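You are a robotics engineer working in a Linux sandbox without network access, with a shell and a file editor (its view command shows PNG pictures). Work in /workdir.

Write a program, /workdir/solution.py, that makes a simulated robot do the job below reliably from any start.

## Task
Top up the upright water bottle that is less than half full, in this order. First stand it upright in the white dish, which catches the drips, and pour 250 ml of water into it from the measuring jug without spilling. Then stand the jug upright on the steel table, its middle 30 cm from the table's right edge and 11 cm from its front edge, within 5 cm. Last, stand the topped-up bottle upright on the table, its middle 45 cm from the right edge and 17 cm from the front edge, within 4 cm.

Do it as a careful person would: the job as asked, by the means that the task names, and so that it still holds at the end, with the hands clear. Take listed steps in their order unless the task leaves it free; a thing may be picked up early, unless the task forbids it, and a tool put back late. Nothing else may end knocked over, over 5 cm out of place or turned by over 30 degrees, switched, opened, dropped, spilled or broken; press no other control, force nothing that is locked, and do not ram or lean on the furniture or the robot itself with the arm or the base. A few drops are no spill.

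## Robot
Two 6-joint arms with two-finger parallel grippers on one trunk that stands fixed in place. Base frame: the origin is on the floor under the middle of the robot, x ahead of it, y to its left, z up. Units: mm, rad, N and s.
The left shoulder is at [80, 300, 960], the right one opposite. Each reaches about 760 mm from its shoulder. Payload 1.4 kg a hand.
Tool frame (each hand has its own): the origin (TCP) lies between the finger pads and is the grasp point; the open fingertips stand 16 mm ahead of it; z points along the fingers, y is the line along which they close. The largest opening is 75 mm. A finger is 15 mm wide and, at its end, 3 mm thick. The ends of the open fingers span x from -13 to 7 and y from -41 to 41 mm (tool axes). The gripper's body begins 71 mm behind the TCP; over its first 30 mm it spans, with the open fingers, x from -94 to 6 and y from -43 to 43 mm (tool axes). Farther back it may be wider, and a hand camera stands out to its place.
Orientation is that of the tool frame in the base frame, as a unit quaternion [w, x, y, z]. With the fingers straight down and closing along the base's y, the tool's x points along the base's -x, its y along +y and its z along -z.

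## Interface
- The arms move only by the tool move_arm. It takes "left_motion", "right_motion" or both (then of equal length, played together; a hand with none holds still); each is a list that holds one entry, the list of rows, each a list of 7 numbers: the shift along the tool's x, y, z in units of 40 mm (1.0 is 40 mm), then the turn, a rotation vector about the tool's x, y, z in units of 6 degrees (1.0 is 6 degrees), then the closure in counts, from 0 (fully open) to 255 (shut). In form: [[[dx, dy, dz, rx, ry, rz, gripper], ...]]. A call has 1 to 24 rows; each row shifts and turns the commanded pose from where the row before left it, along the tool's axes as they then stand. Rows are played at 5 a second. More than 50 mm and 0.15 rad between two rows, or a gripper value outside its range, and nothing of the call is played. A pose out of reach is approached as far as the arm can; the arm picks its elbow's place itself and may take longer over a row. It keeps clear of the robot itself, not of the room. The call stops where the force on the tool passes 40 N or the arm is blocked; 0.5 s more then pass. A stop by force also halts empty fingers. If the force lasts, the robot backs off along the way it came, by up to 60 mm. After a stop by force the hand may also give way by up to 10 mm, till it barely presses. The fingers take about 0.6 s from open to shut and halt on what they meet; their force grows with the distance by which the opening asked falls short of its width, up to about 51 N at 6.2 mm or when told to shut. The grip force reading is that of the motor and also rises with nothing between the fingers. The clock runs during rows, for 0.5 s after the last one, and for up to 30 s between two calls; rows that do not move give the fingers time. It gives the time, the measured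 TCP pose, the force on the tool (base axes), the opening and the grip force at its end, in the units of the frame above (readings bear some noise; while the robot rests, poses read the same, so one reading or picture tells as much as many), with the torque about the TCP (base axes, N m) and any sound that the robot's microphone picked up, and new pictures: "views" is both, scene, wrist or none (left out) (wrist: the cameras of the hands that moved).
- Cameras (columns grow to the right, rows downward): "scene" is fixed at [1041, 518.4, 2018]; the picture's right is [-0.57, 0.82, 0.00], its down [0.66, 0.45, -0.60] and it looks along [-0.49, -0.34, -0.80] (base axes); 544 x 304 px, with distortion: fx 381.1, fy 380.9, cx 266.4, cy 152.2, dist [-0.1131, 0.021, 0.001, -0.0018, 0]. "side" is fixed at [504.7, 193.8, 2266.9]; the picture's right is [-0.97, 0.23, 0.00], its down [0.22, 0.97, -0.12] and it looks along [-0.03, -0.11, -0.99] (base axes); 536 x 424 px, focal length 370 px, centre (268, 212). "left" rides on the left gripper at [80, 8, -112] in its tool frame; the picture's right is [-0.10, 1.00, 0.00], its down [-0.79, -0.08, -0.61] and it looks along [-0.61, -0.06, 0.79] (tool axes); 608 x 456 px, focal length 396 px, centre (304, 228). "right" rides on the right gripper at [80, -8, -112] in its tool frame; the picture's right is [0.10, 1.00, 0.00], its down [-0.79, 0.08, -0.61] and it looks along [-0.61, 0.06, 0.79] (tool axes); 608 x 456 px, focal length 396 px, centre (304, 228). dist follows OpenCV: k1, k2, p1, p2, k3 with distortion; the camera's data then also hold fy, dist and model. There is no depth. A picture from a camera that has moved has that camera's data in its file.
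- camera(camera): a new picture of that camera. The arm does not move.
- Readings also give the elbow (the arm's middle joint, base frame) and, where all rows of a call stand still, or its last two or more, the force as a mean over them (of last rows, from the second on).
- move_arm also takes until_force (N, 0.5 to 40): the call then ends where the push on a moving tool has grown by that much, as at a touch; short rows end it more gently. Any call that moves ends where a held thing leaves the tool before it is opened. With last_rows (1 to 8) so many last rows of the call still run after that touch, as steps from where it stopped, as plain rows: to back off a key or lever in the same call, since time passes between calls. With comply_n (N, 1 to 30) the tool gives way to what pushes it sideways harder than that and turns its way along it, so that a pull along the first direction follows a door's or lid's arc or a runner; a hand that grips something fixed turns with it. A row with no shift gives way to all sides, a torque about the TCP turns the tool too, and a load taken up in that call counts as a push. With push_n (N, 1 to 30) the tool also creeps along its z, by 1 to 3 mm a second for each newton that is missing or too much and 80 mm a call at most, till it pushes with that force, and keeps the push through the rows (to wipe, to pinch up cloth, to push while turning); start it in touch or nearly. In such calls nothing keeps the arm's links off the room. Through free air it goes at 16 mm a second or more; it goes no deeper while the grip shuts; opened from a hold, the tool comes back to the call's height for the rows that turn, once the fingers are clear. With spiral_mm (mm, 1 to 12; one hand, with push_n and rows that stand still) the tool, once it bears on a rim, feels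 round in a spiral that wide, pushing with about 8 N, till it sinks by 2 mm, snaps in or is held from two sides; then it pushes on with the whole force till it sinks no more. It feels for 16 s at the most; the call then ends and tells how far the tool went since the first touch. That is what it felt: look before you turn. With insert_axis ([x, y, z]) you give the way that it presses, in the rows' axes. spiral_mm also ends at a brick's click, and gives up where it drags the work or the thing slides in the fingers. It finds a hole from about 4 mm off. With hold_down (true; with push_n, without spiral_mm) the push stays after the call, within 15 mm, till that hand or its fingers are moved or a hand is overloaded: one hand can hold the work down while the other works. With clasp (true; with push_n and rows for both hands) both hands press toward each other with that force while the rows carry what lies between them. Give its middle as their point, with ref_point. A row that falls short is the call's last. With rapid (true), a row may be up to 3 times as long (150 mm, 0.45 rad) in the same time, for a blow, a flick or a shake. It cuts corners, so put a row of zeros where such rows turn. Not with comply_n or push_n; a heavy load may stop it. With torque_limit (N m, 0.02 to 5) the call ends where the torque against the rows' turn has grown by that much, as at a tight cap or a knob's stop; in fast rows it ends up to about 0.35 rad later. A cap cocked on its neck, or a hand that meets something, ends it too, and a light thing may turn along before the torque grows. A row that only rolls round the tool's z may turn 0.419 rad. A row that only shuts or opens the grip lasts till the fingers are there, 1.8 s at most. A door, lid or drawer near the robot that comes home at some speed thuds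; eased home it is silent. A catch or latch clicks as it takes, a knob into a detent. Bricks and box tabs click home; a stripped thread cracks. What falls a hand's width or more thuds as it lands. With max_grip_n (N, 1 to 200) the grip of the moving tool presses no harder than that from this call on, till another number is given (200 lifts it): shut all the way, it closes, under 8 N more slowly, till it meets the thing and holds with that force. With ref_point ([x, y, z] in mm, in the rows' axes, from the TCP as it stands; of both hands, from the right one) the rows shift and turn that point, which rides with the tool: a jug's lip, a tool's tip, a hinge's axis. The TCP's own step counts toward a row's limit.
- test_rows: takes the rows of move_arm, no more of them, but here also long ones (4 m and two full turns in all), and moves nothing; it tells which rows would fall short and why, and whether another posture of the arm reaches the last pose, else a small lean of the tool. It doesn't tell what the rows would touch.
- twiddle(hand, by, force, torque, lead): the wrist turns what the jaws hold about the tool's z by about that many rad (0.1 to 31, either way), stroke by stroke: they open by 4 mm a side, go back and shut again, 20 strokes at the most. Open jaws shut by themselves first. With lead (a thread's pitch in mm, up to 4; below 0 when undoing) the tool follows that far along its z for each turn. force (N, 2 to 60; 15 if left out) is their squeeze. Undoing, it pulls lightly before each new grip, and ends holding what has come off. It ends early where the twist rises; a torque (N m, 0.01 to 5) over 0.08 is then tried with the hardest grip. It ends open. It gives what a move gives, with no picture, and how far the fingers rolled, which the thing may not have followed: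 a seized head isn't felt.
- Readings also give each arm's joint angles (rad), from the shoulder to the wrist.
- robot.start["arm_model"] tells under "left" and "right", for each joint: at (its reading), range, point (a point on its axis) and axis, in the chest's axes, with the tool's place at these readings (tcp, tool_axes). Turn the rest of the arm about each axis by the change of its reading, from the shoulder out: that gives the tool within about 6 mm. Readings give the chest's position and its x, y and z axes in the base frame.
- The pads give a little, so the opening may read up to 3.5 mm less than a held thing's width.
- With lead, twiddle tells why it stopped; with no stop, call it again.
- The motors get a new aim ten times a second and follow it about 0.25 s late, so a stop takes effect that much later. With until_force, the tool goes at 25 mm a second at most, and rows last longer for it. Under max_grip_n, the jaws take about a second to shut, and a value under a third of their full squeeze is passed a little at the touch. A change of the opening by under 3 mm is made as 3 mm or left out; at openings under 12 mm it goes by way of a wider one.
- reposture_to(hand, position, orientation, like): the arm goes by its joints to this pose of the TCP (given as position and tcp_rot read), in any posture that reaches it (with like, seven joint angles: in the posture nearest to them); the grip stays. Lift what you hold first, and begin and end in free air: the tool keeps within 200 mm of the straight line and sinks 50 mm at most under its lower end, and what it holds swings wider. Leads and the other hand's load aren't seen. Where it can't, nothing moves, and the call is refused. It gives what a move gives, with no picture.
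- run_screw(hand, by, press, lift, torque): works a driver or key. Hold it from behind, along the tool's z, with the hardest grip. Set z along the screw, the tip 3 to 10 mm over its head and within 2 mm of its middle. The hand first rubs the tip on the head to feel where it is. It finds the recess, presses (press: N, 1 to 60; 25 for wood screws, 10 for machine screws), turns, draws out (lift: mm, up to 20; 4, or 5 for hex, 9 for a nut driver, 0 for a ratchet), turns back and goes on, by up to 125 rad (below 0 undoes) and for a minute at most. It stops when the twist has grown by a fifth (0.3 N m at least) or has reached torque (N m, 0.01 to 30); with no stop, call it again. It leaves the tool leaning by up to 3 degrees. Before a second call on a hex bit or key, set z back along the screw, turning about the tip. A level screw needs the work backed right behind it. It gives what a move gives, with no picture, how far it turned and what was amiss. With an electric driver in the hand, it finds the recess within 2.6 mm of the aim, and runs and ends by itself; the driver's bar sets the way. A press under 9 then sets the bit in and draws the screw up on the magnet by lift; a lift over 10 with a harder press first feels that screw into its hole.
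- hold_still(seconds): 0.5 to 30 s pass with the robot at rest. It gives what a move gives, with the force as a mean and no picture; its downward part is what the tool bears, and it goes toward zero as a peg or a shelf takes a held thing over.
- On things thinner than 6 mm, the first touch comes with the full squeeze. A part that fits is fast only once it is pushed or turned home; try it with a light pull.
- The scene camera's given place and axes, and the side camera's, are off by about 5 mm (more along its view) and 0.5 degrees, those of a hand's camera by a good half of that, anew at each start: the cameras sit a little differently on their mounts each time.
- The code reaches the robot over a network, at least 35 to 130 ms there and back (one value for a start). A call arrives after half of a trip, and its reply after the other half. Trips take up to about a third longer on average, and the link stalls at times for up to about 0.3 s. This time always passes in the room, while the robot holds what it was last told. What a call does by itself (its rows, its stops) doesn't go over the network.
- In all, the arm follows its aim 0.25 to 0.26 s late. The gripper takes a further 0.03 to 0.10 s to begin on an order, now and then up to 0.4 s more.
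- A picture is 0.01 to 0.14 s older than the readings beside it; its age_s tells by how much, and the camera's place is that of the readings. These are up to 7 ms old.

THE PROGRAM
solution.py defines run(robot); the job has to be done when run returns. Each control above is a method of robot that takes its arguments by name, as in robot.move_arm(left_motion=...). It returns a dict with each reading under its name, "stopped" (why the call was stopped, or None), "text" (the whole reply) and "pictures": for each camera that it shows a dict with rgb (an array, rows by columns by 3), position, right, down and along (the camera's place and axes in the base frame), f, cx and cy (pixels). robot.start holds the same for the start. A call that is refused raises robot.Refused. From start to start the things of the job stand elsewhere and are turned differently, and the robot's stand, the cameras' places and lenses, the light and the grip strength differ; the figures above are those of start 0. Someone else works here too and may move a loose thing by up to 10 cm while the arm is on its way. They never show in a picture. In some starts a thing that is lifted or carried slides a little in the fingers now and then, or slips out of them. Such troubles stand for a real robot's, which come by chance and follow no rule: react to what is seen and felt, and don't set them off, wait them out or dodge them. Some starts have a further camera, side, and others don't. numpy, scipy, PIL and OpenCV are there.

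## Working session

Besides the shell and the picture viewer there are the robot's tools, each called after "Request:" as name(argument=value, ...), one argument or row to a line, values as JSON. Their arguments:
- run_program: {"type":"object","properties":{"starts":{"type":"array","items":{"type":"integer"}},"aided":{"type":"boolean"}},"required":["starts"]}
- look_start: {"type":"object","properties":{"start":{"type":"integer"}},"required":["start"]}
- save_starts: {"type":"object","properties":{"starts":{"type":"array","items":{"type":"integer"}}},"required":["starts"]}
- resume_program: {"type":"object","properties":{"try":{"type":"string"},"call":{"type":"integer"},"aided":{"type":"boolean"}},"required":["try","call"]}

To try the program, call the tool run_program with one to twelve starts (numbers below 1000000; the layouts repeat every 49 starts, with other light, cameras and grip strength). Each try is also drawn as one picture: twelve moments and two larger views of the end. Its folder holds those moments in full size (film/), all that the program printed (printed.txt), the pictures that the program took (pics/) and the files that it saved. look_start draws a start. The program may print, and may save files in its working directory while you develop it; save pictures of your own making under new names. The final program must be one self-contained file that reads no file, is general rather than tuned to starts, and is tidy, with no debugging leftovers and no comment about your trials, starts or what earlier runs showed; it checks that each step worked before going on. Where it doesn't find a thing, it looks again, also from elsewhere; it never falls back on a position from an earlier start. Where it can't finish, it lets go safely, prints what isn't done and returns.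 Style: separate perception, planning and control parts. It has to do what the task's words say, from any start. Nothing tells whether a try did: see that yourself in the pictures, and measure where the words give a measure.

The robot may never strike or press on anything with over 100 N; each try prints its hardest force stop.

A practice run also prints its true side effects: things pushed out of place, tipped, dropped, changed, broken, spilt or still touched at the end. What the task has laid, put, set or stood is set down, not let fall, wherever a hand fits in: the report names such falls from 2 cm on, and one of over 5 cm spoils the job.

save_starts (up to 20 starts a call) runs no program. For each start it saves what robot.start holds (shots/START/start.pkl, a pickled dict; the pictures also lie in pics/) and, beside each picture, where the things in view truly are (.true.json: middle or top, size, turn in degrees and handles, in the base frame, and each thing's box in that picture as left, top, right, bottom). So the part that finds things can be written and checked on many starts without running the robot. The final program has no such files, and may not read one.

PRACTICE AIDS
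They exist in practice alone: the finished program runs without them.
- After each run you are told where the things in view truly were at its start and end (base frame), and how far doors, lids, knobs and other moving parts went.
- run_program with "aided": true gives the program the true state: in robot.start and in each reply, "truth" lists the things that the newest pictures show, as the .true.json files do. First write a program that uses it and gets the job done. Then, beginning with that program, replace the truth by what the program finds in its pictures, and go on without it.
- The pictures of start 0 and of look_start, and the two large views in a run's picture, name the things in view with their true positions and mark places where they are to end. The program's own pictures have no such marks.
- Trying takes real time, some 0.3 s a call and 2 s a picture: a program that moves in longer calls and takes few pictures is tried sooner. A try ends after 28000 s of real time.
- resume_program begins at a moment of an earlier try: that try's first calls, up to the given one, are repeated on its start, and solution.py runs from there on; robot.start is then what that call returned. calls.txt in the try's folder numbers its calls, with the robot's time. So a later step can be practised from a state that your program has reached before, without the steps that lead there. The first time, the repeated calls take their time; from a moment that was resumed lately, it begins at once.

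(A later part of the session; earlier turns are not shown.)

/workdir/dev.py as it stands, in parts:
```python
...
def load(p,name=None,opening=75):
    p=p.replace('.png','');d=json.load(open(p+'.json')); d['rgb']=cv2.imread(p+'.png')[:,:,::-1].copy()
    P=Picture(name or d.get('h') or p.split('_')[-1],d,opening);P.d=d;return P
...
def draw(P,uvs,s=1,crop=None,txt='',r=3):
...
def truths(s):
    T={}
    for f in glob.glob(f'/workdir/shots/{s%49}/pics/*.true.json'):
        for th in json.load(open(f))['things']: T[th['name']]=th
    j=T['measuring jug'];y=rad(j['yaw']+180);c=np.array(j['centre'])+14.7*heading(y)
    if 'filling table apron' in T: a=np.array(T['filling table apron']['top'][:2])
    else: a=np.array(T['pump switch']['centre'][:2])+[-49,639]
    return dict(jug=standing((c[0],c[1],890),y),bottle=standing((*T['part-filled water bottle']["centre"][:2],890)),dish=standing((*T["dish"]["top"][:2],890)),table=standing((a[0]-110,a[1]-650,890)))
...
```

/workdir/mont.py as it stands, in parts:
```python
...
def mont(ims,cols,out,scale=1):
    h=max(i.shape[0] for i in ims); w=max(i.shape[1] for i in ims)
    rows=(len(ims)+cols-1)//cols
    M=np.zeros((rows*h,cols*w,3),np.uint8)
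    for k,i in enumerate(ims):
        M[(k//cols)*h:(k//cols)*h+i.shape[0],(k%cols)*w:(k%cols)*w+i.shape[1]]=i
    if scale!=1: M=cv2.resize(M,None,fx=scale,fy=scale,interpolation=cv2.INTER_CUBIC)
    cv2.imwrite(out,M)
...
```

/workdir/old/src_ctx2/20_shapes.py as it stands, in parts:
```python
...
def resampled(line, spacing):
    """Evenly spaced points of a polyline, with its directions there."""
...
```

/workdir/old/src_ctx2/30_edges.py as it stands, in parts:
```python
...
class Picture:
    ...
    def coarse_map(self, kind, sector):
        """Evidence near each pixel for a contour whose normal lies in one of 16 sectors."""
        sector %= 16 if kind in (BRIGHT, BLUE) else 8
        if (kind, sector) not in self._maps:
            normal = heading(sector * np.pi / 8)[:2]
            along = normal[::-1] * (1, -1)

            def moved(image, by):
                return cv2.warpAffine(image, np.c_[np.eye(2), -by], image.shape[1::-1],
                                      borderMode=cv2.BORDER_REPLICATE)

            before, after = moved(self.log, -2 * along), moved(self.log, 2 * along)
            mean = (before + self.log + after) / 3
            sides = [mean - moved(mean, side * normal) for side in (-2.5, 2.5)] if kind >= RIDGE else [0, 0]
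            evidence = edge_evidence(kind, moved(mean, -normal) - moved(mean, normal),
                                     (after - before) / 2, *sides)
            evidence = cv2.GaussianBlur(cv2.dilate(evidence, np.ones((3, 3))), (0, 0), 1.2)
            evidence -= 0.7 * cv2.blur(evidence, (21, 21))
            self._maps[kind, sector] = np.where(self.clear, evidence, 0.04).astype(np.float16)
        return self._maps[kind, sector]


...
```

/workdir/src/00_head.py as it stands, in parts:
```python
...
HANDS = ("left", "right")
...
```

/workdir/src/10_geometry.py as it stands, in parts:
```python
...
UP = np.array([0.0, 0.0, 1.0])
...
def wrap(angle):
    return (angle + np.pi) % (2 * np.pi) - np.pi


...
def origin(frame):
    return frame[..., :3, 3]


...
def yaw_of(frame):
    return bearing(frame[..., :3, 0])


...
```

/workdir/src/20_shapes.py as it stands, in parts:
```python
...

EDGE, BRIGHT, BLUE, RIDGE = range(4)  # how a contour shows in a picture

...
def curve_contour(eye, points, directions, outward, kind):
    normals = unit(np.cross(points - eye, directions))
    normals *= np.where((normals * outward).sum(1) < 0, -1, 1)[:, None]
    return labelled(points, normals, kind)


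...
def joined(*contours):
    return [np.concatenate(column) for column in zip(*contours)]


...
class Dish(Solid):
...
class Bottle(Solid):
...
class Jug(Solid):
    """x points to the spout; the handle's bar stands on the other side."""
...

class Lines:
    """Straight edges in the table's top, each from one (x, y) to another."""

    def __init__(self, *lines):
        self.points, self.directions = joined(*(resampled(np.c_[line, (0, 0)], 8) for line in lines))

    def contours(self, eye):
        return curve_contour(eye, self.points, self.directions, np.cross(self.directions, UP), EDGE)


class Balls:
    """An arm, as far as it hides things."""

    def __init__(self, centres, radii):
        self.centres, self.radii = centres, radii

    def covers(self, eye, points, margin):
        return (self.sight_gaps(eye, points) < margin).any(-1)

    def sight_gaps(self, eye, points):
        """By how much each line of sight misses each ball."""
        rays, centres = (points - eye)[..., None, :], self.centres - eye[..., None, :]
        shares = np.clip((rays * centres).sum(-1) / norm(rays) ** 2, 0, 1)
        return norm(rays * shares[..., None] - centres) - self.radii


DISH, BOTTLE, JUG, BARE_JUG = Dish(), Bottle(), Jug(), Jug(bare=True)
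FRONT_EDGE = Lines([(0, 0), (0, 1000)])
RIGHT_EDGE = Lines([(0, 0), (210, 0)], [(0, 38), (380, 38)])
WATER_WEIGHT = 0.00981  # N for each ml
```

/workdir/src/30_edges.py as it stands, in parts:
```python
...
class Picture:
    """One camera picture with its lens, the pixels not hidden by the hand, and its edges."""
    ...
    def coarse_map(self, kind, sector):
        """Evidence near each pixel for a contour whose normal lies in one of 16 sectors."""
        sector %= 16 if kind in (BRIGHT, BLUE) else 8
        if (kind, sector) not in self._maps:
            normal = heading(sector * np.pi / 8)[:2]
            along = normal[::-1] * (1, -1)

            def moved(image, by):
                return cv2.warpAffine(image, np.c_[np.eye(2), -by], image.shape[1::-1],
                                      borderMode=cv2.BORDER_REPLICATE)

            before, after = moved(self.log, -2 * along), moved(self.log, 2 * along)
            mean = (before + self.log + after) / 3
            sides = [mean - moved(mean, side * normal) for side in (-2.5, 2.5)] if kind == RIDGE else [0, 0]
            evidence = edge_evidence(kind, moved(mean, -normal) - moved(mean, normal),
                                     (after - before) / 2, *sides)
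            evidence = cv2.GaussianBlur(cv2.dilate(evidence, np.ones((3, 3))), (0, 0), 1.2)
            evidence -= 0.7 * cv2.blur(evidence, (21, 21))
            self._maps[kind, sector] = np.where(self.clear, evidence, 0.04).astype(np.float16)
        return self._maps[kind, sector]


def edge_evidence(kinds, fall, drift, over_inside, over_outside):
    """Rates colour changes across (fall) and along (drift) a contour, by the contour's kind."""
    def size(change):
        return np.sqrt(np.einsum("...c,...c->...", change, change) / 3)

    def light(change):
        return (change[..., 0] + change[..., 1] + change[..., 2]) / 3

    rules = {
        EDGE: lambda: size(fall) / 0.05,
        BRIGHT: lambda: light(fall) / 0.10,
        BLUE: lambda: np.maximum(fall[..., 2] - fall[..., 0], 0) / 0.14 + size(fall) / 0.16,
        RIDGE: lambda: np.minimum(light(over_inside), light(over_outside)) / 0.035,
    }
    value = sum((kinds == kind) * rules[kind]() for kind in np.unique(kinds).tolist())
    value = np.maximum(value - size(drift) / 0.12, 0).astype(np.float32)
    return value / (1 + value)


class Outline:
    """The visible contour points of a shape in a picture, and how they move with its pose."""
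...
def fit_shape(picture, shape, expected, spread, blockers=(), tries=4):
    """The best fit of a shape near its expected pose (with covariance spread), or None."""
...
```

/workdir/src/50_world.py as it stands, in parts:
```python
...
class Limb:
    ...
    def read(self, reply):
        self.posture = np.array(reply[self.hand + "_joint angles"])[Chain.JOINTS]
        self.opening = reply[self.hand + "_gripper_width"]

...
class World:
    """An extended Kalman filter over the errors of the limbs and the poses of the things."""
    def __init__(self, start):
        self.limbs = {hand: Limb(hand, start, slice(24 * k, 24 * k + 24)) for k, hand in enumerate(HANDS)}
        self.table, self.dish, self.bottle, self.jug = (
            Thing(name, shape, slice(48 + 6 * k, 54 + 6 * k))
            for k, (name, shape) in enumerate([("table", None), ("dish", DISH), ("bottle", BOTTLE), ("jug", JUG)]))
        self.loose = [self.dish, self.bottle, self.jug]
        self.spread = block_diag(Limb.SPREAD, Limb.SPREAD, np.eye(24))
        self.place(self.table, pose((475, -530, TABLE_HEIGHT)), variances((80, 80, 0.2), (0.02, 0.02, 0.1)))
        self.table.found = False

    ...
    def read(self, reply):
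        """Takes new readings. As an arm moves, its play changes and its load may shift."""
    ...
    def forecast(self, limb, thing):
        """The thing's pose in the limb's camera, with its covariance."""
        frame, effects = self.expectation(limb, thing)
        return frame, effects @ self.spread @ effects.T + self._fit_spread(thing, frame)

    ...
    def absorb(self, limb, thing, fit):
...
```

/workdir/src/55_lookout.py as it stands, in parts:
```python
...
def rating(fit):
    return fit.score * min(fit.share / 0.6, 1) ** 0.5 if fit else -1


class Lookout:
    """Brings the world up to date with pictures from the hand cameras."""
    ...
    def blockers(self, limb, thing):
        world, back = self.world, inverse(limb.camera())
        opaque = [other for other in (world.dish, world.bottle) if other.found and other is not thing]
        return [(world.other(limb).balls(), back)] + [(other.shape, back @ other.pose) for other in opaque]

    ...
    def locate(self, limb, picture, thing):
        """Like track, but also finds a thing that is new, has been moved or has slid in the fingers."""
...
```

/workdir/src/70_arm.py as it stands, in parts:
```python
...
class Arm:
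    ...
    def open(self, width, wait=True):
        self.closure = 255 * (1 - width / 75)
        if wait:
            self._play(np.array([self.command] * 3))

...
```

```bash
cd /workdir; cat src/70_arm.py src/80_skills.py ex8.py dev.py build.sh wd.py mont.py t11.py; ls runs runs/016_start0
```

```text
# ======================================================================================
# Control: the motion of one soft arm
# ======================================================================================

Pace = namedtuple("Pace", "shift turn")  # for each row
BRISK, STEADY, GENTLE = Pace(42, 0.13), Pace(18, 0.07), Pace(9, 0.04)
LADEN = Pace(24, 0.07)  # for each reposture


class Arm:
    """Leads a limb through wanted postures. Its command runs ahead of them by the sag under the
    load and by a trim that makes up for friction."""
    LARGEST_LEAD = 65.0  # move_arm takes a command far ahead of the tool for a blocked arm

    def __init__(self, robot, world, limb):
        self.robot, self.world, self.limb = robot, world, limb
        self.goal = self.command = limb.posture
        self.trim = np.zeros(6)
        self.closure = 0.0

    def follow(self, postures, pace, weight=None):
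        """Goes through the postures, while the borne weight changes evenly to the given one."""
        limb, chain = self.limb, self.limb.chain
        weights = np.linspace(limb.weight, limb.weight if weight is None else weight, len(postures) + 1)[1:]
        if weights[-1] < limb.weight:
            trims = self.trim * (weights / limb.weight)[:, None]
        else:
            trims = np.tile(self.trim, (len(postures), 1))
        commands = postures + weights[:, None] * chain.sag(postures, limb.centre) + trims
        commands = np.r_[[self.command], np.clip(commands, chain.low, chain.high - 0.01)]
        lead = norm(origin(chain.forward(commands[1:])[0]) - origin(chain.forward(postures)[0])).max()
        self.goal, self.trim, limb.weight = postures[-1], trims[-1], weights[-1]
        if lead > self.LARGEST_LEAD:
            for command in self._spaced(commands, LADEN, ease=False)[1:]:
                self._reposture(command)
        else:
            self._play(self._spaced(commands, pace, ease=True))

    def move(self, tools, pace, weight=None):
        """Takes the tool on straight lines through these true poses."""
        corners = np.r_[[self.limb.tool(self.goal)], np.reshape(tools, (-1, 4, 4))]
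        count = int(norm(np.diff(origin(corners), axis=0)).max() / 20) + 2
        before, self.limb.weight = self.limb.weight, self.limb.weight if weight is None else weight
        postures, misses = self.limb.solve(line_between(corners[:-1], corners[1:], count).reshape(-1, 4, 4))
        self.limb.weight = before
        if misses.max() > 8 or self.limb.chain.margin(postures).min() < -0.2:
            raise Setback(f"the {self.limb.hand} hand can't get there")
        self.follow(postures, pace, weight)

    def travel(self, postures):
        self.trim = np.zeros(6)
        self.follow(postures, BRISK)

    def miss(self, point=(0, 0, 0)):
        """How far a point of the tool lies off its wanted place."""
        return apply(self.limb.tool(), point) - apply(self.limb.tool(self.goal), point)

    def take_up(self, share):
        """Adds a share of the joints' lag to the trim."""
        self.trim = np.clip(self.trim + share * (self.goal - self.limb.posture), -0.12, 0.12)

    def settle(self, tolerance, point=(0, 0, 0), rounds=3):
        for _ in range(rounds):
            if norm(self.miss(point)) < tolerance:
                return
            self.take_up(0.7)
            self.follow(self.goal[None], STEADY)

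    def weigh(self):
        """The weight that the hanging load has, by how far the joints give way to it."""
        limb = self.limb
        sag = limb.chain.sag(limb.posture, limb.centre)
        return (sag * Chain.STIFFNESS) @ (self.command - limb.posture) / ((sag * Chain.STIFFNESS) @ sag)

    def open(self, width, wait=True):
        self.closure = 255 * (1 - width / 75)
        if wait:
            self._play(np.array([self.command] * 3))

    def shut(self, force):
        self.closure = 255.0
        self._play(np.array([self.command] * 6), max_grip_n=force)

    def rest(self, seconds):
        self.world.read(self.robot.hold_still(seconds=seconds))

    def _spaced(self, commands, pace, ease):
        """The way through the commands, cut into steps that keep the pace."""
        def at(places):
            return np.stack([np.interp(places, np.arange(len(commands)), joint) for joint in commands.T], 1)

        places = np.linspace(0, len(commands) - 1, 40 + 4 * len(commands))
        tools = self.limb.chain.forward(at(places))[0]
        steps = step_between(tools[:-1], tools[1:])
        effort = np.r_[0, np.cumsum(np.maximum(norm(steps[:, :3]) / pace.shift, norm(steps[:, 3:]) / pace.turn) + 1e-9)]
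        count = int(np.ceil(effort[-1]))
        sizes = np.r_[0.5, np.ones(count - 1), 0.5] if ease and effort[-1] > 0.5 else np.ones(count)
        return at(np.interp(np.r_[0, np.cumsum(sizes)] * effort[-1] / sizes.sum(), effort, places))

    def _play(self, commands, **options):
        tools = self.limb.chain.forward(commands)[0]
        rows = step_between(tools[:-1], tools[1:]) / np.repeat([40, rad(6)], 3)
        rows = np.c_[rows, np.full(len(rows), self.closure)].tolist()
        for first in range(0, len(rows), 24):
            motion = {self.limb.hand + "_motion": [rows[first:first + 24]]}
            self._done(self.robot.move_arm(**motion, **options), commands[min(first + 24, len(rows))])

    def _reposture(self, command):
        tool = self.limb.chain.forward(command)[0]
        self._done(self.robot.reposture_to(
            hand=self.limb.hand, position=origin(tool).tolist(), like=np.insert(command, 2, 0).tolist(),
            orientation=np.roll(Rotation.from_matrix(tool[:3, :3]).as_quat(), 1).tolist()), command)

    def _done(self, reply, command):
        self.world.read(reply)
        self.command = command
        if reply["stopped"]:
            self.goal = self.command = self.limb.posture
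            self.trim = np.zeros(6)
            raise Setback(f"the {self.limb.hand} arm stopped: {reply['stopped']}")


# ======================================================================================
# Control: looking, taking, carrying and putting down
# ======================================================================================

class Hands:
    """The two arms at work: one handles a thing while the other one's camera watches."""

    def __init__(self, robot, world):
        self.world = world
        self.lookout, self.scout, self.handler = Lookout(robot, world), Scout(world), Handler(world)
        self.arms = {limb: Arm(robot, world, limb) for limb in world.limbs.values()}
        self.grips = {}  # of the limbs whose fingers are at a thing

    def rise(self):
        """Brings both hands up from beside the table's front edge."""
        for limb, arm in self.arms.items():
            tool = limb.chain.forward(limb.posture)[0]
            raised = pose(origin(tool) + (-20, 0, 200), rotation((0, -0.6, 0)) @ tool[:3, :3])
            arm.travel(limb.chain.solve(line_between(tool, raised, 6))[0])

    def go(self, limb, posture, opening=75.0, wary=False):
        arm = self.arms[limb]
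        if norm(posture - limb.posture) < 0.02:
            return
        route = self.scout.route(Room(self.world, limb, wary=wary), limb.posture, posture, opening)
        if route is None:
            raise Setback(f"there is no free way for the {limb.hand} hand")
        arm.open(opening, wait=False)
        arm.travel(route)


def run(robot):
    import json,time,pickle
    world=World(robot.start);H=Hands(robot,world);L,R=world.limbs['left'],world.limbs['right']
    H.rise();n=0
    def shot(limb,tag):
        d=robot.camera(camera=limb.hand)['pictures'][limb.hand]
        pickle.dump(dict(d=d,hand=limb.hand,q={h:l.posture for h,l in world.limbs.items()},w=limb.opening),open(f'{tag}.pkl','wb'))
        print(tag,origin(limb.camera()).round(),limb.posture.round(2),np.degrees(limb.posture-H.arms[limb].goal).round(1))
    def view(limb,pts,tag,liking=None):
        t=time.time();q=H.scout.view(Room(world,limb,wary=True),[pts],liking);t=time.time()-t
        H.go(limb,q,wary=True);shot(limb,tag)
    view(R,lattice((410,480,550,620,700),(-610,-560,-500,-440),(890,)),'a')
    view(R,lattice((450,560,670,780),(-400,-250,-100),(890,1030)),'b')
    view(L,lattice((450,550,650,750),(-110,50,210),(890,1050)),'c')
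    view(R,lattice((410,480,550,620),(-610,-560,-500,-440),(890,)),'d',lambda e:np.abs(e[:,0]-520)/100+np.abs(e[:,1]+380)/200)
    view(R,lattice((450,560,670,780),(-150,0,150),(890,1030)),'e')
    view(L,lattice((450,550,650,750),(-350,-200,-50),(890,1030)),'f')
    if robot.start['left_position'][0]<330:
      for w in (42,25,10):
        for limb in (L,R): H.arms[limb].open(w);shot(limb,f'w{w}{limb.hand}')
import json,glob,pickle,os,sys,time
from mont import mont
for _f in sorted(glob.glob('/workdir/src/*.py')): exec(compile(open(_f).read(),_f,'exec'))
np.set_printoptions(precision=2,suppress=True,linewidth=170)
def load(p,name=None,opening=75):
    p=p.replace('.png','');d=json.load(open(p+'.json')); d['rgb']=cv2.imread(p+'.png')[:,:,::-1].copy()
    P=Picture(name or d.get('h') or p.split('_')[-1],d,opening);P.d=d;return P
COL=[(0,0,255),(0,255,0),(0,255,255),(255,0,255),(255,255,0)]
def draw(P,uvs,s=1,crop=None,txt='',r=3):
    im=P.rgb[:,:,::-1].copy(); o=np.zeros(2)
    if crop is not None: im=im[crop[1]:crop[1]+crop[3],crop[0]:crop[0]+crop[2]]; o=np.array(crop[:2])
    im=cv2.resize(im,None,fx=s,fy=s,interpolation=cv2.INTER_CUBIC)
    for k,uv in enumerate(uvs):
        for u in uv:
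            if np.all(np.abs(u)<5000): cv2.circle(im,tuple(int(x) for x in np.round(((u-o+.5)*s-.5)*4)),r,COL[k%5],-1,cv2.LINE_AA,2)
    cv2.putText(im,txt,(5,im.shape[0]-8),0,.55,(255,255,255),1,cv2.LINE_AA)
    return im
def truths(s):
    T={}
    for f in glob.glob(f'/workdir/shots/{s%49}/pics/*.true.json'):
        for th in json.load(open(f))['things']: T[th['name']]=th
    j=T['measuring jug'];y=rad(j['yaw']+180);c=np.array(j['centre'])+14.7*heading(y)
    if 'filling table apron' in T: a=np.array(T['filling table apron']['top'][:2])
    else: a=np.array(T['pump switch']['centre'][:2])+[-49,639]
    return dict(jug=standing((c[0],c[1],890),y),bottle=standing((*T['part-filled water bottle']["centre"][:2],890)),dish=standing((*T["dish"]["top"][:2],890)),table=standing((a[0]-110,a[1]-650,890)))
def adj(T):
    R=T[:3,:3];p=T[:3,3];S=np.array([[0,-p[2],p[1]],[p[2],0,-p[0]],[-p[1],p[0],0]]);return np.block([[R,S@R],[np.zeros((3,3)),R]])
#!/bin/bash
# ./build.sh [extra dev files]  -> solution.py ; with no args the final file
cd /workdir
if [ $# -eq 0 ]; then cat src/*.py > solution.py; else cat wd.py src/*.py "$@" > solution.py; fi
python3 -m py_compile solution.py && wc -l solution.py
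import signal
def _timeout(*_): raise SystemExit('watchdog')
signal.signal(signal.SIGALRM,_timeout); signal.alarm(900)
import sys,cv2,numpy as np
def mont(ims,cols,out,scale=1):
    h=max(i.shape[0] for i in ims); w=max(i.shape[1] for i in ims)
    rows=(len(ims)+cols-1)//cols
    M=np.zeros((rows*h,cols*w,3),np.uint8)
    for k,i in enumerate(ims):
        M[(k//cols)*h:(k//cols)*h+i.shape[0],(k%cols)*w:(k%cols)*w+i.shape[1]]=i
    if scale!=1: M=cv2.resize(M,None,fx=scale,fy=scale,interpolation=cv2.INTER_CUBIC)
    cv2.imwrite(out,M)
if __name__=='__main__':
    mont([cv2.imread(f) for f in sys.argv[4:]],int(sys.argv[2]),sys.argv[1],float(sys.argv[3]))
from dev import *
def world(s):
    S=pickle.load(open(f'shots/{s}/start.pkl','rb'));W=World(S);T=truths(s)
    W.place(W.table,T['table'],variances(1,.1))
    for t in W.loose: W.stand(t,origin(T[t.name]),yaw_of(T[t.name]),2)
    return W
if __name__=='__main__':
  for s in range(39):
    W=world(s);H=Handler(W);t=time.time();home=W.dish.spot
    D=H.dish_spot(home);d=D-home
    limb,g=H.neck_grip([home+DISH.FLOOR,D+DISH.FLOOR],2.3);out=f'{s:2d} dish {apart(home,H.pourer.shoulder):.0f} move {d[:2].round()} neck {limb.hand[0]} p{-np.degrees(np.arcsin(g.frame[2,2])):.0f}'
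    W.stand(W.dish,D,0,2);W.stand(W.bottle,D,0,2);az,c=H.pour_azimuth();out+=f' pour {np.degrees(az-bearing(D-H.pourer.shoulder)):.0f} {c:.2f}'
    for k in range(3):
        c=H.handle_strain(W.jug.pose);out+=f' | h{np.degrees(wrap(yaw_of(W.jug.pose)+np.pi)):.0f} {c:.2f}'
        if c<.5: break
        try: g,path=H.rim_stroke()
        except Setback as e: out+=str(e);break
        out+=f' rim p{-np.degrees(np.arcsin(g.frame[2,2])):.0f} sh{apart(origin(path[-1]),W.jug.spot):.0f}';W.stand(W.jug,origin(path[-1]),yaw_of(path[-1]),2)
    F=H.jug_pose();W.stand(W.jug,origin(F),yaw_of(F),2);out+=f' | jug {(apply(F,JUG.MIDDLE)-W.table.spot-JUG_GOAL)[:2].round()} h{np.degrees(wrap(yaw_of(F)+np.pi)):.0f} {H.handle_strain(F):.2f}'
    D2,B=H.last_spots(home);out+=f' | dish {apart(D2,D):.0f}/{apart(D2,home):.0f} bot {apart(B,W.table.spot+BOTTLE_GOAL):.0f} gap {apart(D2,B):.0f}'
    limb,g=H.neck_grip([D2+DISH.FLOOR,B],4.8);out+=f' {limb.hand[0]} p{-np.degrees(np.arcsin(g.frame[2,2])):.0f}'
    print(out,f'{time.time()-t:.1f}s')
runs:
003_start3
004_start3
005_start14
006_start14
007_start0
007_start10
007_start34
007_start5
008_start0
008_start10
008_start34
008_start5
009_start14
010_start14
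011_start14
012_start14
013_start14
014_start14
015_start14
016_start0
016_start1
016_start13
016_start14
016_start21
016_start23
016_start28
016_start35
016_start4
016_start6

runs/016_start0:
a.pkl
b.pkl
c.pkl
calls.txt
d.pkl
e.pkl
f.pkl
film
film.png
pics
printed.txt
solution.py
w10left.pkl
w10right.pkl
w25left.pkl
w25right.pkl
w42left.pkl
w42right.pkl
```

```bash
cd /workdir; cat > t12.py <<'E'
from dev import *
def lp(s,tag):
    D=pickle.load(open(f'runs/016_start{s}/{tag}.pkl','rb'));return D,Picture(D['hand'],D['d'],D['w'])
if __name__=='__main__':
    ims=[]
    for s in (0,13):
        for tag in 'abcdef':
            D,P=lp(s,tag);ims.append(draw(P,[],txt=f'{s}{tag}'))
    mont(ims,3,'v/a.png',0.8)
    ims=[]
    for s in (0,):
        for w in (42,25,10):
          for h in ('left','right'):
            D,P=lp(s,f'w{w}{h}');im=draw(P,[],txt=f'{s} {h} {D["w"]:.1f}')
            c,_=cv2.findContours(np.uint8(P.clear),cv2.RETR_LIST,cv2.CHAIN_APPROX_NONE);cv2.drawContours(im,c,-1,(0,0,255),1);ims.append(im)
    mont(ims,2,'v/b.png',1)
E
timeout 100 python3 t12.py
```

```text
(no output)
```

View /workdir/v/a.png

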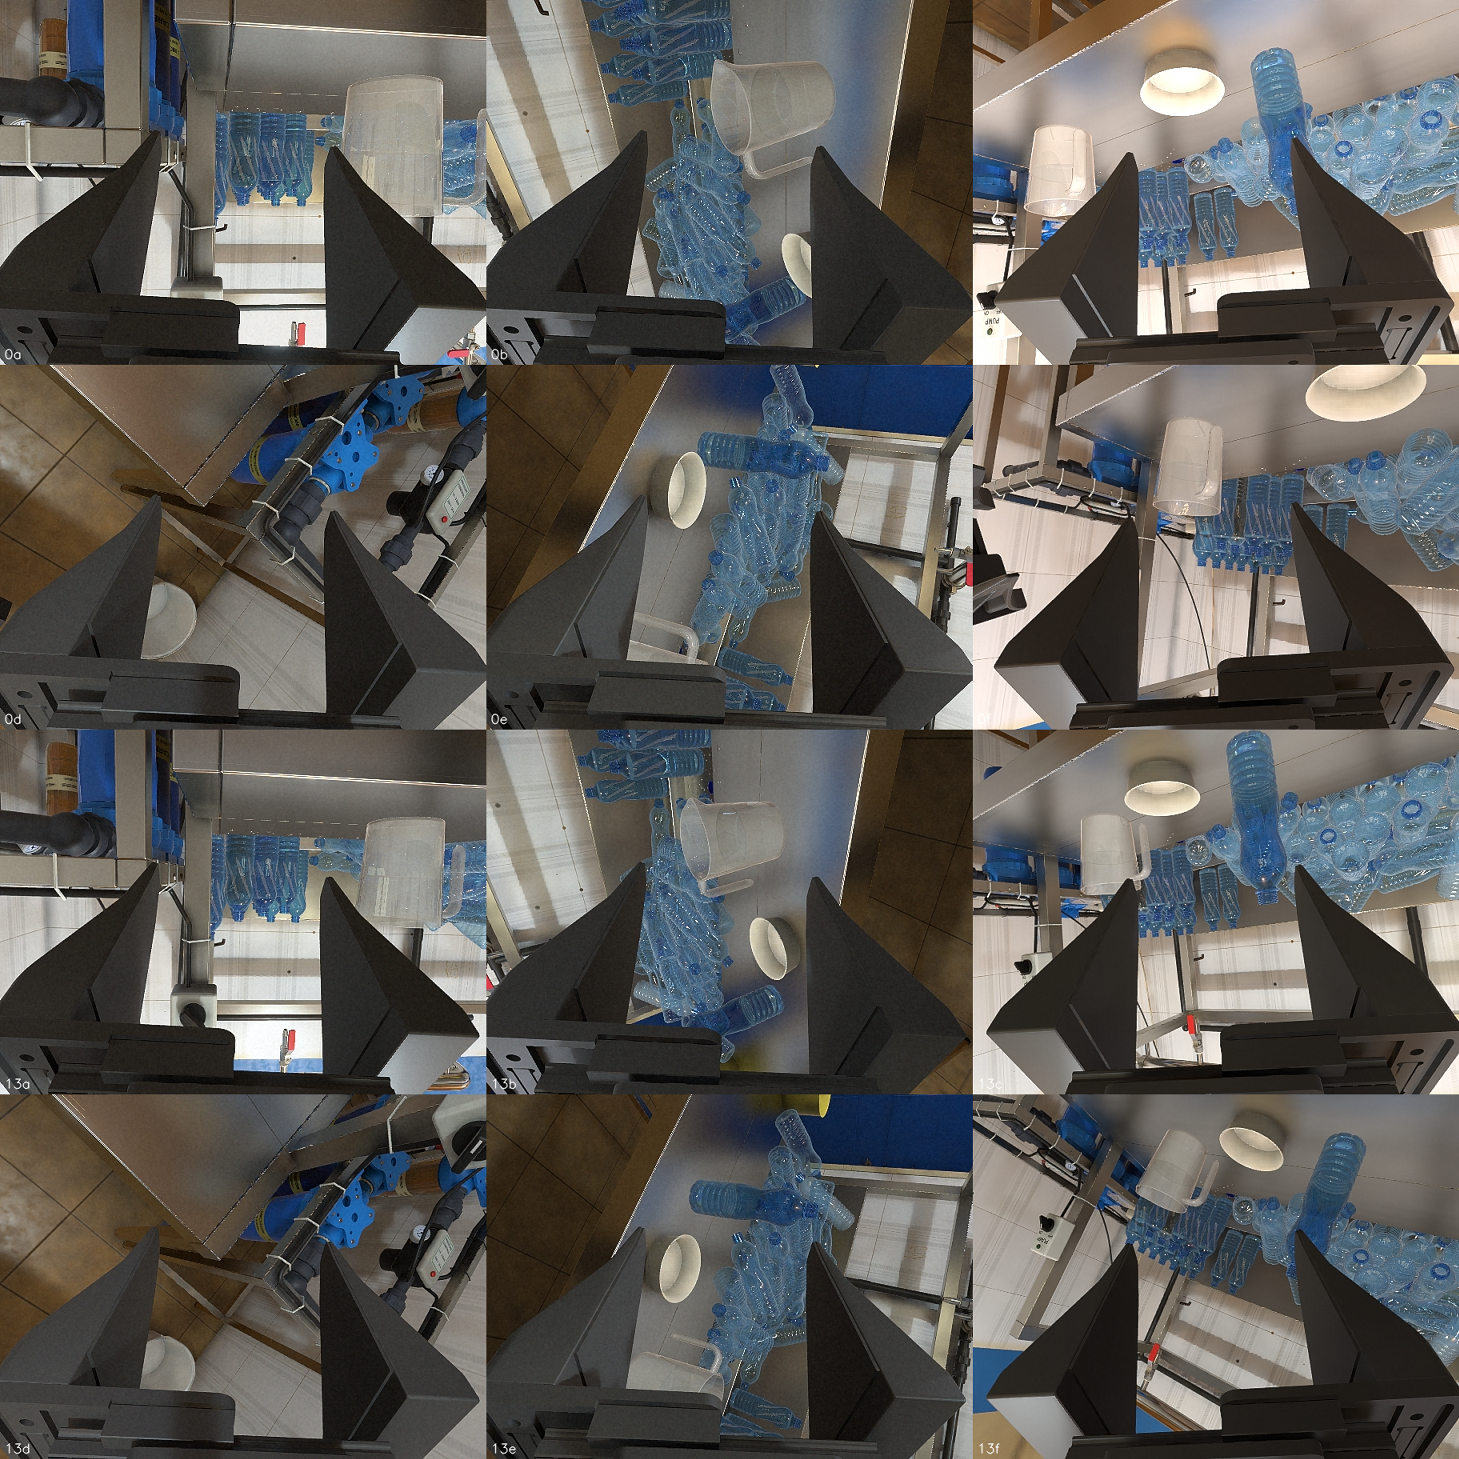

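View /workdir/v/b.png

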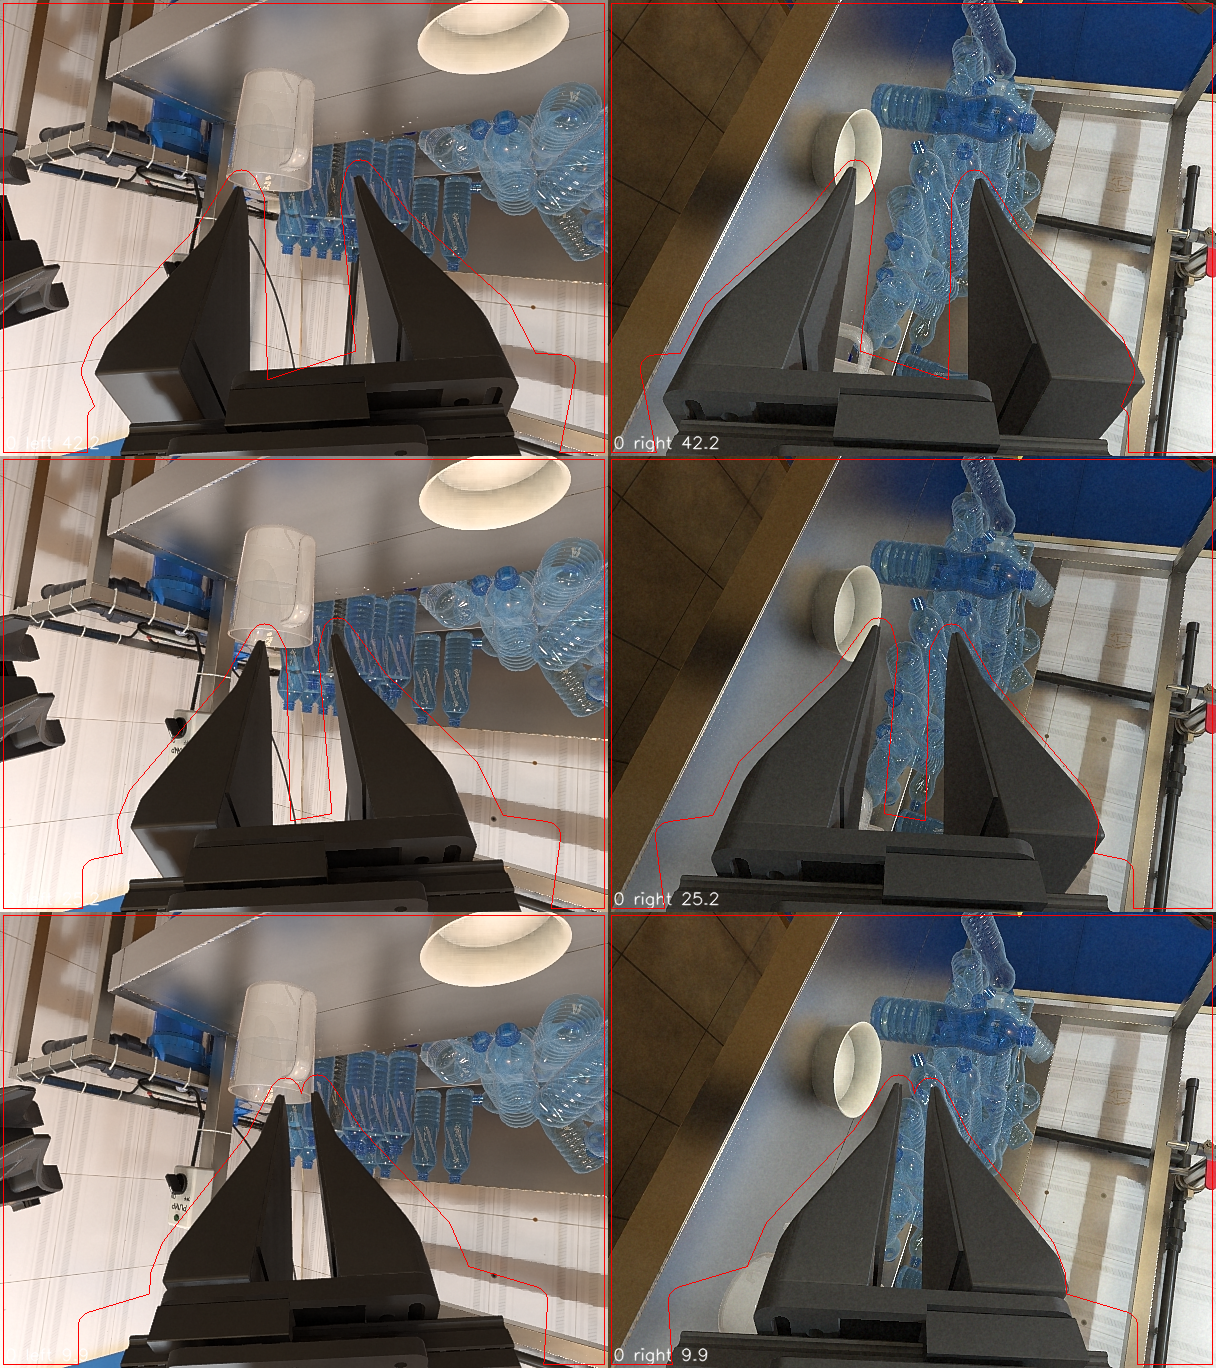

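```bash
cd /workdir; cat > t13.py <<'E'
from t12 import *
ims=[]
for s in (0,1,4,6,14,21):
    D,P=lp(s,'d');ims.append(draw(P,[],s=1.5,crop=(0,0,450,260),txt=f'{s}'))
mont(ims,2,'v/a.png',1)
E
timeout 100 python3 t13.py
```

```text
(no output)
```

View /workdir/v/a.png

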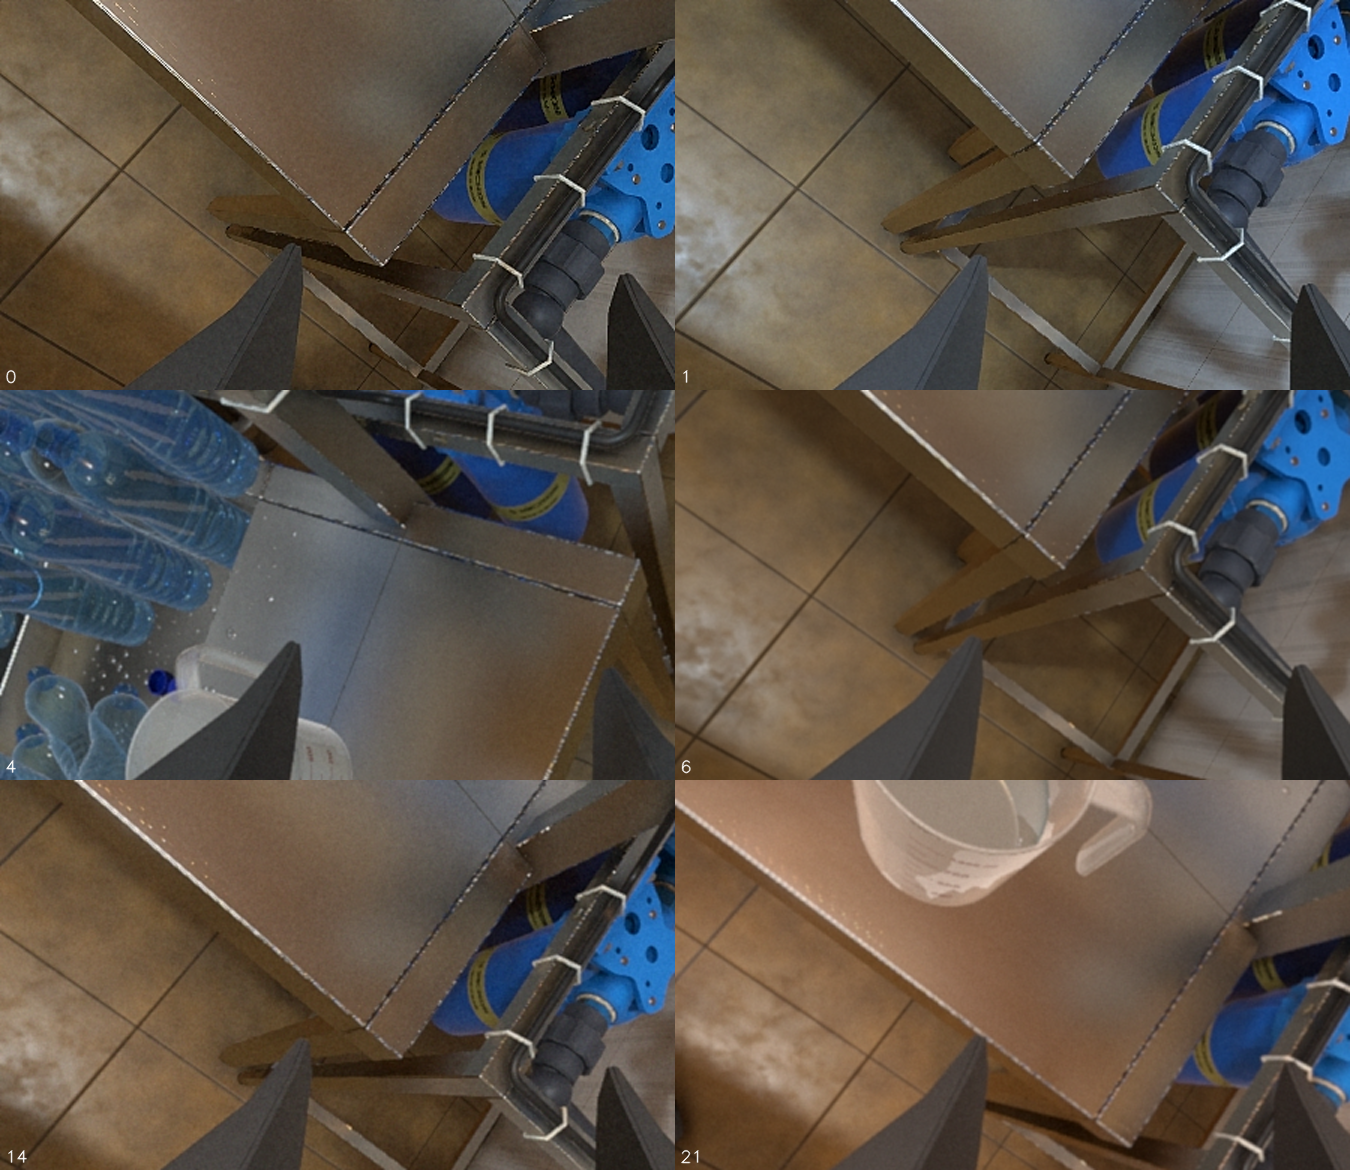

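```bash
cd /workdir; python3 - <<'E'
import re
p='src/20_shapes.py';s=open(p).read()
s=s.replace("EDGE, BRIGHT, BLUE, RIDGE = range(4)","EDGE, BRIGHT, BLUE, RIDGE, GLINT = range(5)")
a=s.index("class Lines:");b=s.index("class Balls:")
s=s[:a]+'''class TableTop:
    """The origin is the front right corner. The front edge and a seam near the right edge glint."""
    LINES = [((0, 0), (0, 1200), GLINT), ((0, 38), (380, 38), GLINT), ((0, 0), (210, 0), EDGE)]
    ROUND = False

    def __init__(self):
        self.lines = [(*resampled(np.c_[(start, end), (0, 0)], 6), kind) for start, end, kind in self.LINES]

    def contours(self, eye):
        return joined(*(curve_contour(eye, points, directions, np.cross(directions, UP), kind)
                        for points, directions, kind in self.lines))


'''+s[b:]
s=s.replace('''DISH, BOTTLE, JUG, BARE_JUG = Dish(), Bottle(), Jug(), Jug(bare=True)
FRONT_EDGE = Lines([(0, 0), (0, 1000)])
RIGHT_EDGE = Lines([(0, 0), (210, 0)], [(0, 38), (380, 38)])
''','''TABLE, DISH, BOTTLE, JUG, BARE_JUG = TableTop(), Dish(), Bottle(), Jug(), Jug(bare=True)
''')
open(p,'w').write(s)
p='src/30_edges.py';s=open(p).read()
s=s.replace("if kind == RIDGE else [0, 0]","if kind >= RIDGE else [0, 0]")
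s=s.replace('''        RIDGE: lambda: np.minimum(light(over_inside), light(over_outside)) / 0.035,
''','''        RIDGE: lambda: np.minimum(light(over_inside), light(over_outside)) / 0.035,
        GLINT: lambda: (np.abs(light(over_inside + over_outside)) - np.abs(light(over_inside - over_outside))
                        + 2 * size(drift)) / 0.2,
''')
open(p,'w').write(s)
p='src/50_world.py';s=open(p).read()
s=s.replace('("table", None)','("table", TABLE)')
open(p,'w').write(s)
E
cat > t14.py <<'E'
from t12 import *
def mk(s):
    S=pickle.load(open(f'shots/{s}/start.pkl','rb'));return World(S),S
def setq(W,D):
    r={}
    for h in HANDS: r[h+'_joint angles']=np.insert(D['q'][h],2,0);r[h+'_gripper_width']=75
    W.read(r);return W.limbs[D['hand']]
SS=(0,1,4,6,13,14,21,23,28,35)
if __name__=='__main__':
  ims=[]
  for s in SS:
    W,S=mk(s);T=truths(s);D,P=lp(s,'d');l=setq(W,D)
    t=time.time();fr,sp=W.forecast(l,W.table);f=fit_shape(P,TABLE,fr,sp,[],tries=8)
    W.absorb(l,W.table,f)
    print(s,f'{f.score:.2f} {f.share:.2f} {f.surprise:.1f}',(W.table.spot-origin(T['table'])).round(),np.sqrt(np.diag(W.spread)[48:50]).round(),f'{time.time()-t:.1f}s')
    ims.append(draw(P,[Outline(P,TABLE,f.frame).pixels],crop=(0,0,608,300),txt=f'{s}'))
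  mont(ims,3,'v/a.png',0.8)
E
timeout 200 python3 t14.py
```

```text
0 0.45 0.38 1.0 [-16.  13.  -0.] [12. 18.] 0.2s
1 0.51 0.28 2.7 [-21.   1.   0.] [13. 13.] 0.2s
4 0.46 0.51 2.3 [ 1. -2.  0.] [14. 16.] 0.4s
6 0.49 0.27 1.8 [-26.   5.   0.] [13. 14.] 0.2s
13 0.46 0.46 1.8 [-6. 11.  0.] [14. 17.] 0.2s
14 0.50 0.41 1.8 [-14.   6.   0.] [13. 15.] 0.2s
21 0.43 0.52 1.1 [5. 2. 0.] [11. 18.] 0.2s
23 0.27 0.38 1.3 [-26.  -1.  -0.] [13. 17.] 0.2s
28 0.51 0.43 1.4 [-7.  7.  0.] [15. 15.] 0.2s
35 0.50 0.41 1.6 [-19.   3.   0.] [14. 15.] 0.2s
```

```bash
cd /workdir; cat > t15.py <<'E'
from t14 import *
def err(W,T,t):
    e=t.spot-origin(T[t.name]);return f'{t.name[0]}({e[0]:.0f},{e[1]:.0f}'+(f',{np.degrees(wrap(yaw_of(t.pose)-yaw_of(T["jug"]))):.0f}d)' if t.name=='jug' else ')')
ims=[]
for s in map(int,sys.argv[1:]) if len(sys.argv)>1 else SS:
    W,S=mk(s);T=truths(s);LO=Lookout(None,W)
    for tag in 'dbcef':
        D,P=lp(s,tag);l=setq(W,D);t=time.time();out=f'{s}{tag}';uv=[]
        fr,sp=W.forecast(l,W.table);f=fit_shape(P,TABLE,fr,sp,LO.blockers(l,W.table),tries=8 if tag=='d' else 3)
        if f:
            out+=f' T{f.score:.2f}/{f.surprise:.1f}'
            if f.score>.2: W.absorb(l,W.table,f);uv.append(Outline(P,TABLE,f.frame).pixels)
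        if tag!='d':
          for th in W.loose:
            ab=[];old=W.absorb
            W.absorb=lambda l,t,f:(ab.append(f),old(l,t,f))
            t1=time.time();ok=LO.locate(l,P,th);del W.absorb
            if ok: out+=f' | {err(W,T,th)} {rating(ab[0]):.2f} s{ab[0].surprise:.1f} {time.time()-t1:.1f}s';uv.append(Outline(P,th.shape,ab[0].frame).pixels)
            else: out+=f' | {th.name[0]} - {time.time()-t1:.1f}s'
          ims.append(draw(P,uv,txt=f'{s}{tag}'))
        print(out)
    print('   final',*[err(W,T,t) for t in [W.table]+W.loose if t.found or t is W.table])
mont(ims[:16],4,'v/a.png',0.7)
E
timeout 550 python3 t15.py
```

```text
0d T0.45/1.0
0b T0.76/1.0 | d - 0.6s | b(-31,-23) 0.25 s0.8 0.7s | j(-8,-2,3d) 0.35 s0.8 0.8s
0c T0.37/0.5 | d(-10,1) 0.50 s0.5 0.7s | b(-11,-2) 0.42 s2.6 0.2s | j(-9,0,162d) 0.43 s0.2 0.6s
0e T0.60/0.7 | d(-10,-3) 0.63 s0.4 0.3s | b(-10,-3) 0.39 s0.6 0.2s | j - 0.0s
0f T0.35/2.1 | d(-10,-3) 0.67 s0.7 0.2s | b - 0.0s | j(-10,-2,-128d) 0.40 s0.7 0.8s
   final t(-9,3) d(-10,-3) b(-10,-3) j(-10,-2,-128d)
1d T0.51/2.7
1b T0.54/1.7 | d(-18,-5) 0.59 s1.5 0.6s | b - 0.7s | j(-20,-4,3d) 0.30 s0.2 0.8s
1c T0.35/2.4 | d(-8,4) 0.46 s1.3 0.3s | b(-6,5) 0.33 s0.8 0.7s | j(1,3,-0d) 0.34 s0.6 0.6s
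1e T0.38/1.2 | d(-1,4) 0.56 s0.9 0.3s | b(-0,5) 0.43 s0.5 0.2s | j(7,4,4d) 0.36 s0.5 0.5s
1f T0.44/1.3 | d(1,4) 0.30 s1.0 0.5s | b - 0.0s | j(8,3,-3d) 0.43 s0.4 0.6s
   final t(1,6) d(2,5) b(3,6) j(8,3,-3d)
4d T0.46/2.3
4b T0.76/0.3 | d - 0.6s | b(38,70) 0.31 s1.1 0.7s | j(-2,10,2d) 0.32 s0.3 0.9s
4c T0.35/1.9 | d - 0.7s | b(-6,48) 0.28 s2.1 0.6s | j(-9,84,35d) 0.24 s0.9 0.6s
4e T0.51/1.0 | d(0,-14) 0.52 s0.5 0.8s | b(-1,-13) 0.41 s1.4 0.5s | j - 0.6s
4f T0.09/2.7 | d(23,38) 0.51 s1.5 0.5s | b - 0.5s | j(23,33,55d) 0.23 s0.4 0.7s
   final t(2,-13) d(29,34) b(0,-13) j(23,33,55d)
6d T0.49/1.8
6b T0.54/2.3 | d(-21,-9) 0.56 s1.5 0.7s | b - 0.8s | j(-15,-2,-5d) 0.31 s0.9 1.1s
6c T0.38/1.7 | d(-11,4) 0.57 s1.9 0.3s | b(-7,5) 0.42 s0.8 0.7s | j - 0.0s
6e T0.64/0.5 | d(-7,4) 0.58 s1.6 0.3s | b(-5,5) 0.32 s0.6 0.2s | j(-5,5,-0d) 0.34 s2.6 0.5s
6f T0.37/1.3 | d(-5,4) 0.61 s0.9 0.3s | b - 0.0s | j(-6,5,0d) 0.27 s1.0 0.7s
   final t(-5,11) d(-5,5) b(-3,5) j(-6,5,0d)
13d T0.46/1.8
13b T0.81/0.9 | d(-8,-4) 0.69 s0.4 0.6s | b(-6,3) 0.35 s0.8 0.7s | j(-8,-3,-32d) 0.39 s0.3 0.9s
13c T0.32/3.4 | d(-4,-4) 0.59 s2.0 0.3s | b(-3,-3) 0.36 s1.8 0.3s | j(-0,-10,-0d) 0.34 s0.7 0.7s
13e T0.69/2.0 | d(-8,-6) 0.62 s1.8 0.2s | b(-7,-5) 0.45 s1.2 0.2s | j - 0.0s
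13f T0.20/1.8 | d(-6,-5) 0.59 s3.1 0.3s | b(-5,-4) 0.43 s1.0 0.1s | j(-12,-2,-143d) 0.33 s0.8 0.6s
   final t(-5,5) d(-5,-5) b(-5,-4) j(-12,-2,-143d)
14d T0.50/1.8
14b T0.56/0.9 | d(-2,0) 0.63 s1.3 0.8s | b - 0.7s | j(-1,2,1d) 0.29 s0.6 0.9s
14c T0.36/1.5 | d(-1,2) 0.53 s0.8 0.3s | b(-1,2) 0.38 s1.3 0.8s | j(-1,2,0d) 0.35 s0.6 0.6s
14e T0.52/0.3 | d(1,1) 0.53 s1.0 0.3s | b(2,1) 0.36 s0.7 0.2s | j(0,2,0d) 0.28 s0.6 0.5s
14f T0.39/1.0 | d(1,2) 0.67 s0.6 0.2s | b - 0.0s | j(1,2,0d) 0.35 s0.9 0.7s
   final t(2,9) d(1,2) b(2,2) j(1,2,0d)
21d T0.43/1.1
21b T0.70/0.8 | d(-4,-7) 0.60 s2.7 0.7s | b(0,4) 0.33 s1.6 0.9s | j(0,-1,45d) 0.26 s0.2 0.9s
21c T0.27/0.6 | d(-10,-8) 0.55 s2.7 0.3s | b(-9,-6) 0.32 s2.3 0.2s | j(-10,-11,36d) 0.32 s0.5 0.7s
21e T0.63/1.7 | d(-11,-8) 0.51 s1.0 0.4s | b(-13,-7) 0.39 s1.6 0.2s | j - 0.0s
21f T0.26/1.4 | d(-10,-6) 0.57 s2.0 0.3s | b(-11,-5) 0.21 s0.6 0.4s | j(-11,-4,3d) 0.44 s0.8 0.6s
   final t(-9,-1) d(-10,-6) b(-11,-5) j(-11,-4,3d)
23d T0.27/1.3
23b T0.69/3.2 | d - 0.6s | b - 0.7s | j(94,461,147d) 0.29 s0.3 0.9s
23c T0.29/2.7 | d(-11,4) 0.61 s1.4 0.8s | b(-10,5) 0.43 s1.0 0.8s | j - 0.6s
23e T0.16/2.8 | d - 0.5s | b - 0.6s | j - 0.5s
23f T0.42/1.3 | d - 0.0s | b - 0.0s | j - 0.0s
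   final t(-10,9) d(-8,5) b(-8,5) j(112,467,147d)
28d T0.51/1.4
28b T0.47/1.9 | d(-21,-8) 0.40 s2.5 0.7s | b(146,-124) 0.30 s0.3 0.8s | j - 1.0s
28c T0.35/2.0 | d(-16,-5) 0.60 s1.1 0.3s | b - 0.5s | j(-16,-4,157d) 0.43 s0.4 0.8s
28e T0.50/0.3 | d(-13,-5) 0.60 s1.2 0.3s | b - 0.0s | j(-14,-4,-117d) 0.40 s0.3 0.5s
28f T0.32/0.3 | d(-13,-4) 0.61 s1.0 0.3s | b(51,-19) 0.24 s0.5 0.4s | j(-11,-3,-124d) 0.30 s1.4 0.7s
   final t(-10,4) d(-10,-3) b(52,-18) j(-11,-3,-124d)
35d T0.50/1.6
35b T0.51/1.9 | d(-17,-7) 0.60 s1.2 0.7s | b - 0.8s | j(-16,-6,103d) 0.28 s1.2 0.8s
35c T0.28/1.4 | d(-11,-1) 0.52 s1.3 0.3s | b(-8,-1) 0.39 s1.1 1.0s | j(-16,6,0d) 0.29 s0.2 0.6s
35e T0.71/0.5 | d(-11,-1) 0.58 s0.9 0.3s | b(-10,-1) 0.38 s0.5 0.2s | j(-12,-1,-0d) 0.36 s3.5 0.6s
35f T0.41/1.3 | d(-9,-2) 0.53 s0.7 0.1s | b - 0.0s | j(-11,-1,0d) 0.29 s0.8 0.7s
   final t(-9,3) d(-9,-2) b(-9,-2) j(-11,-1,0d)
```

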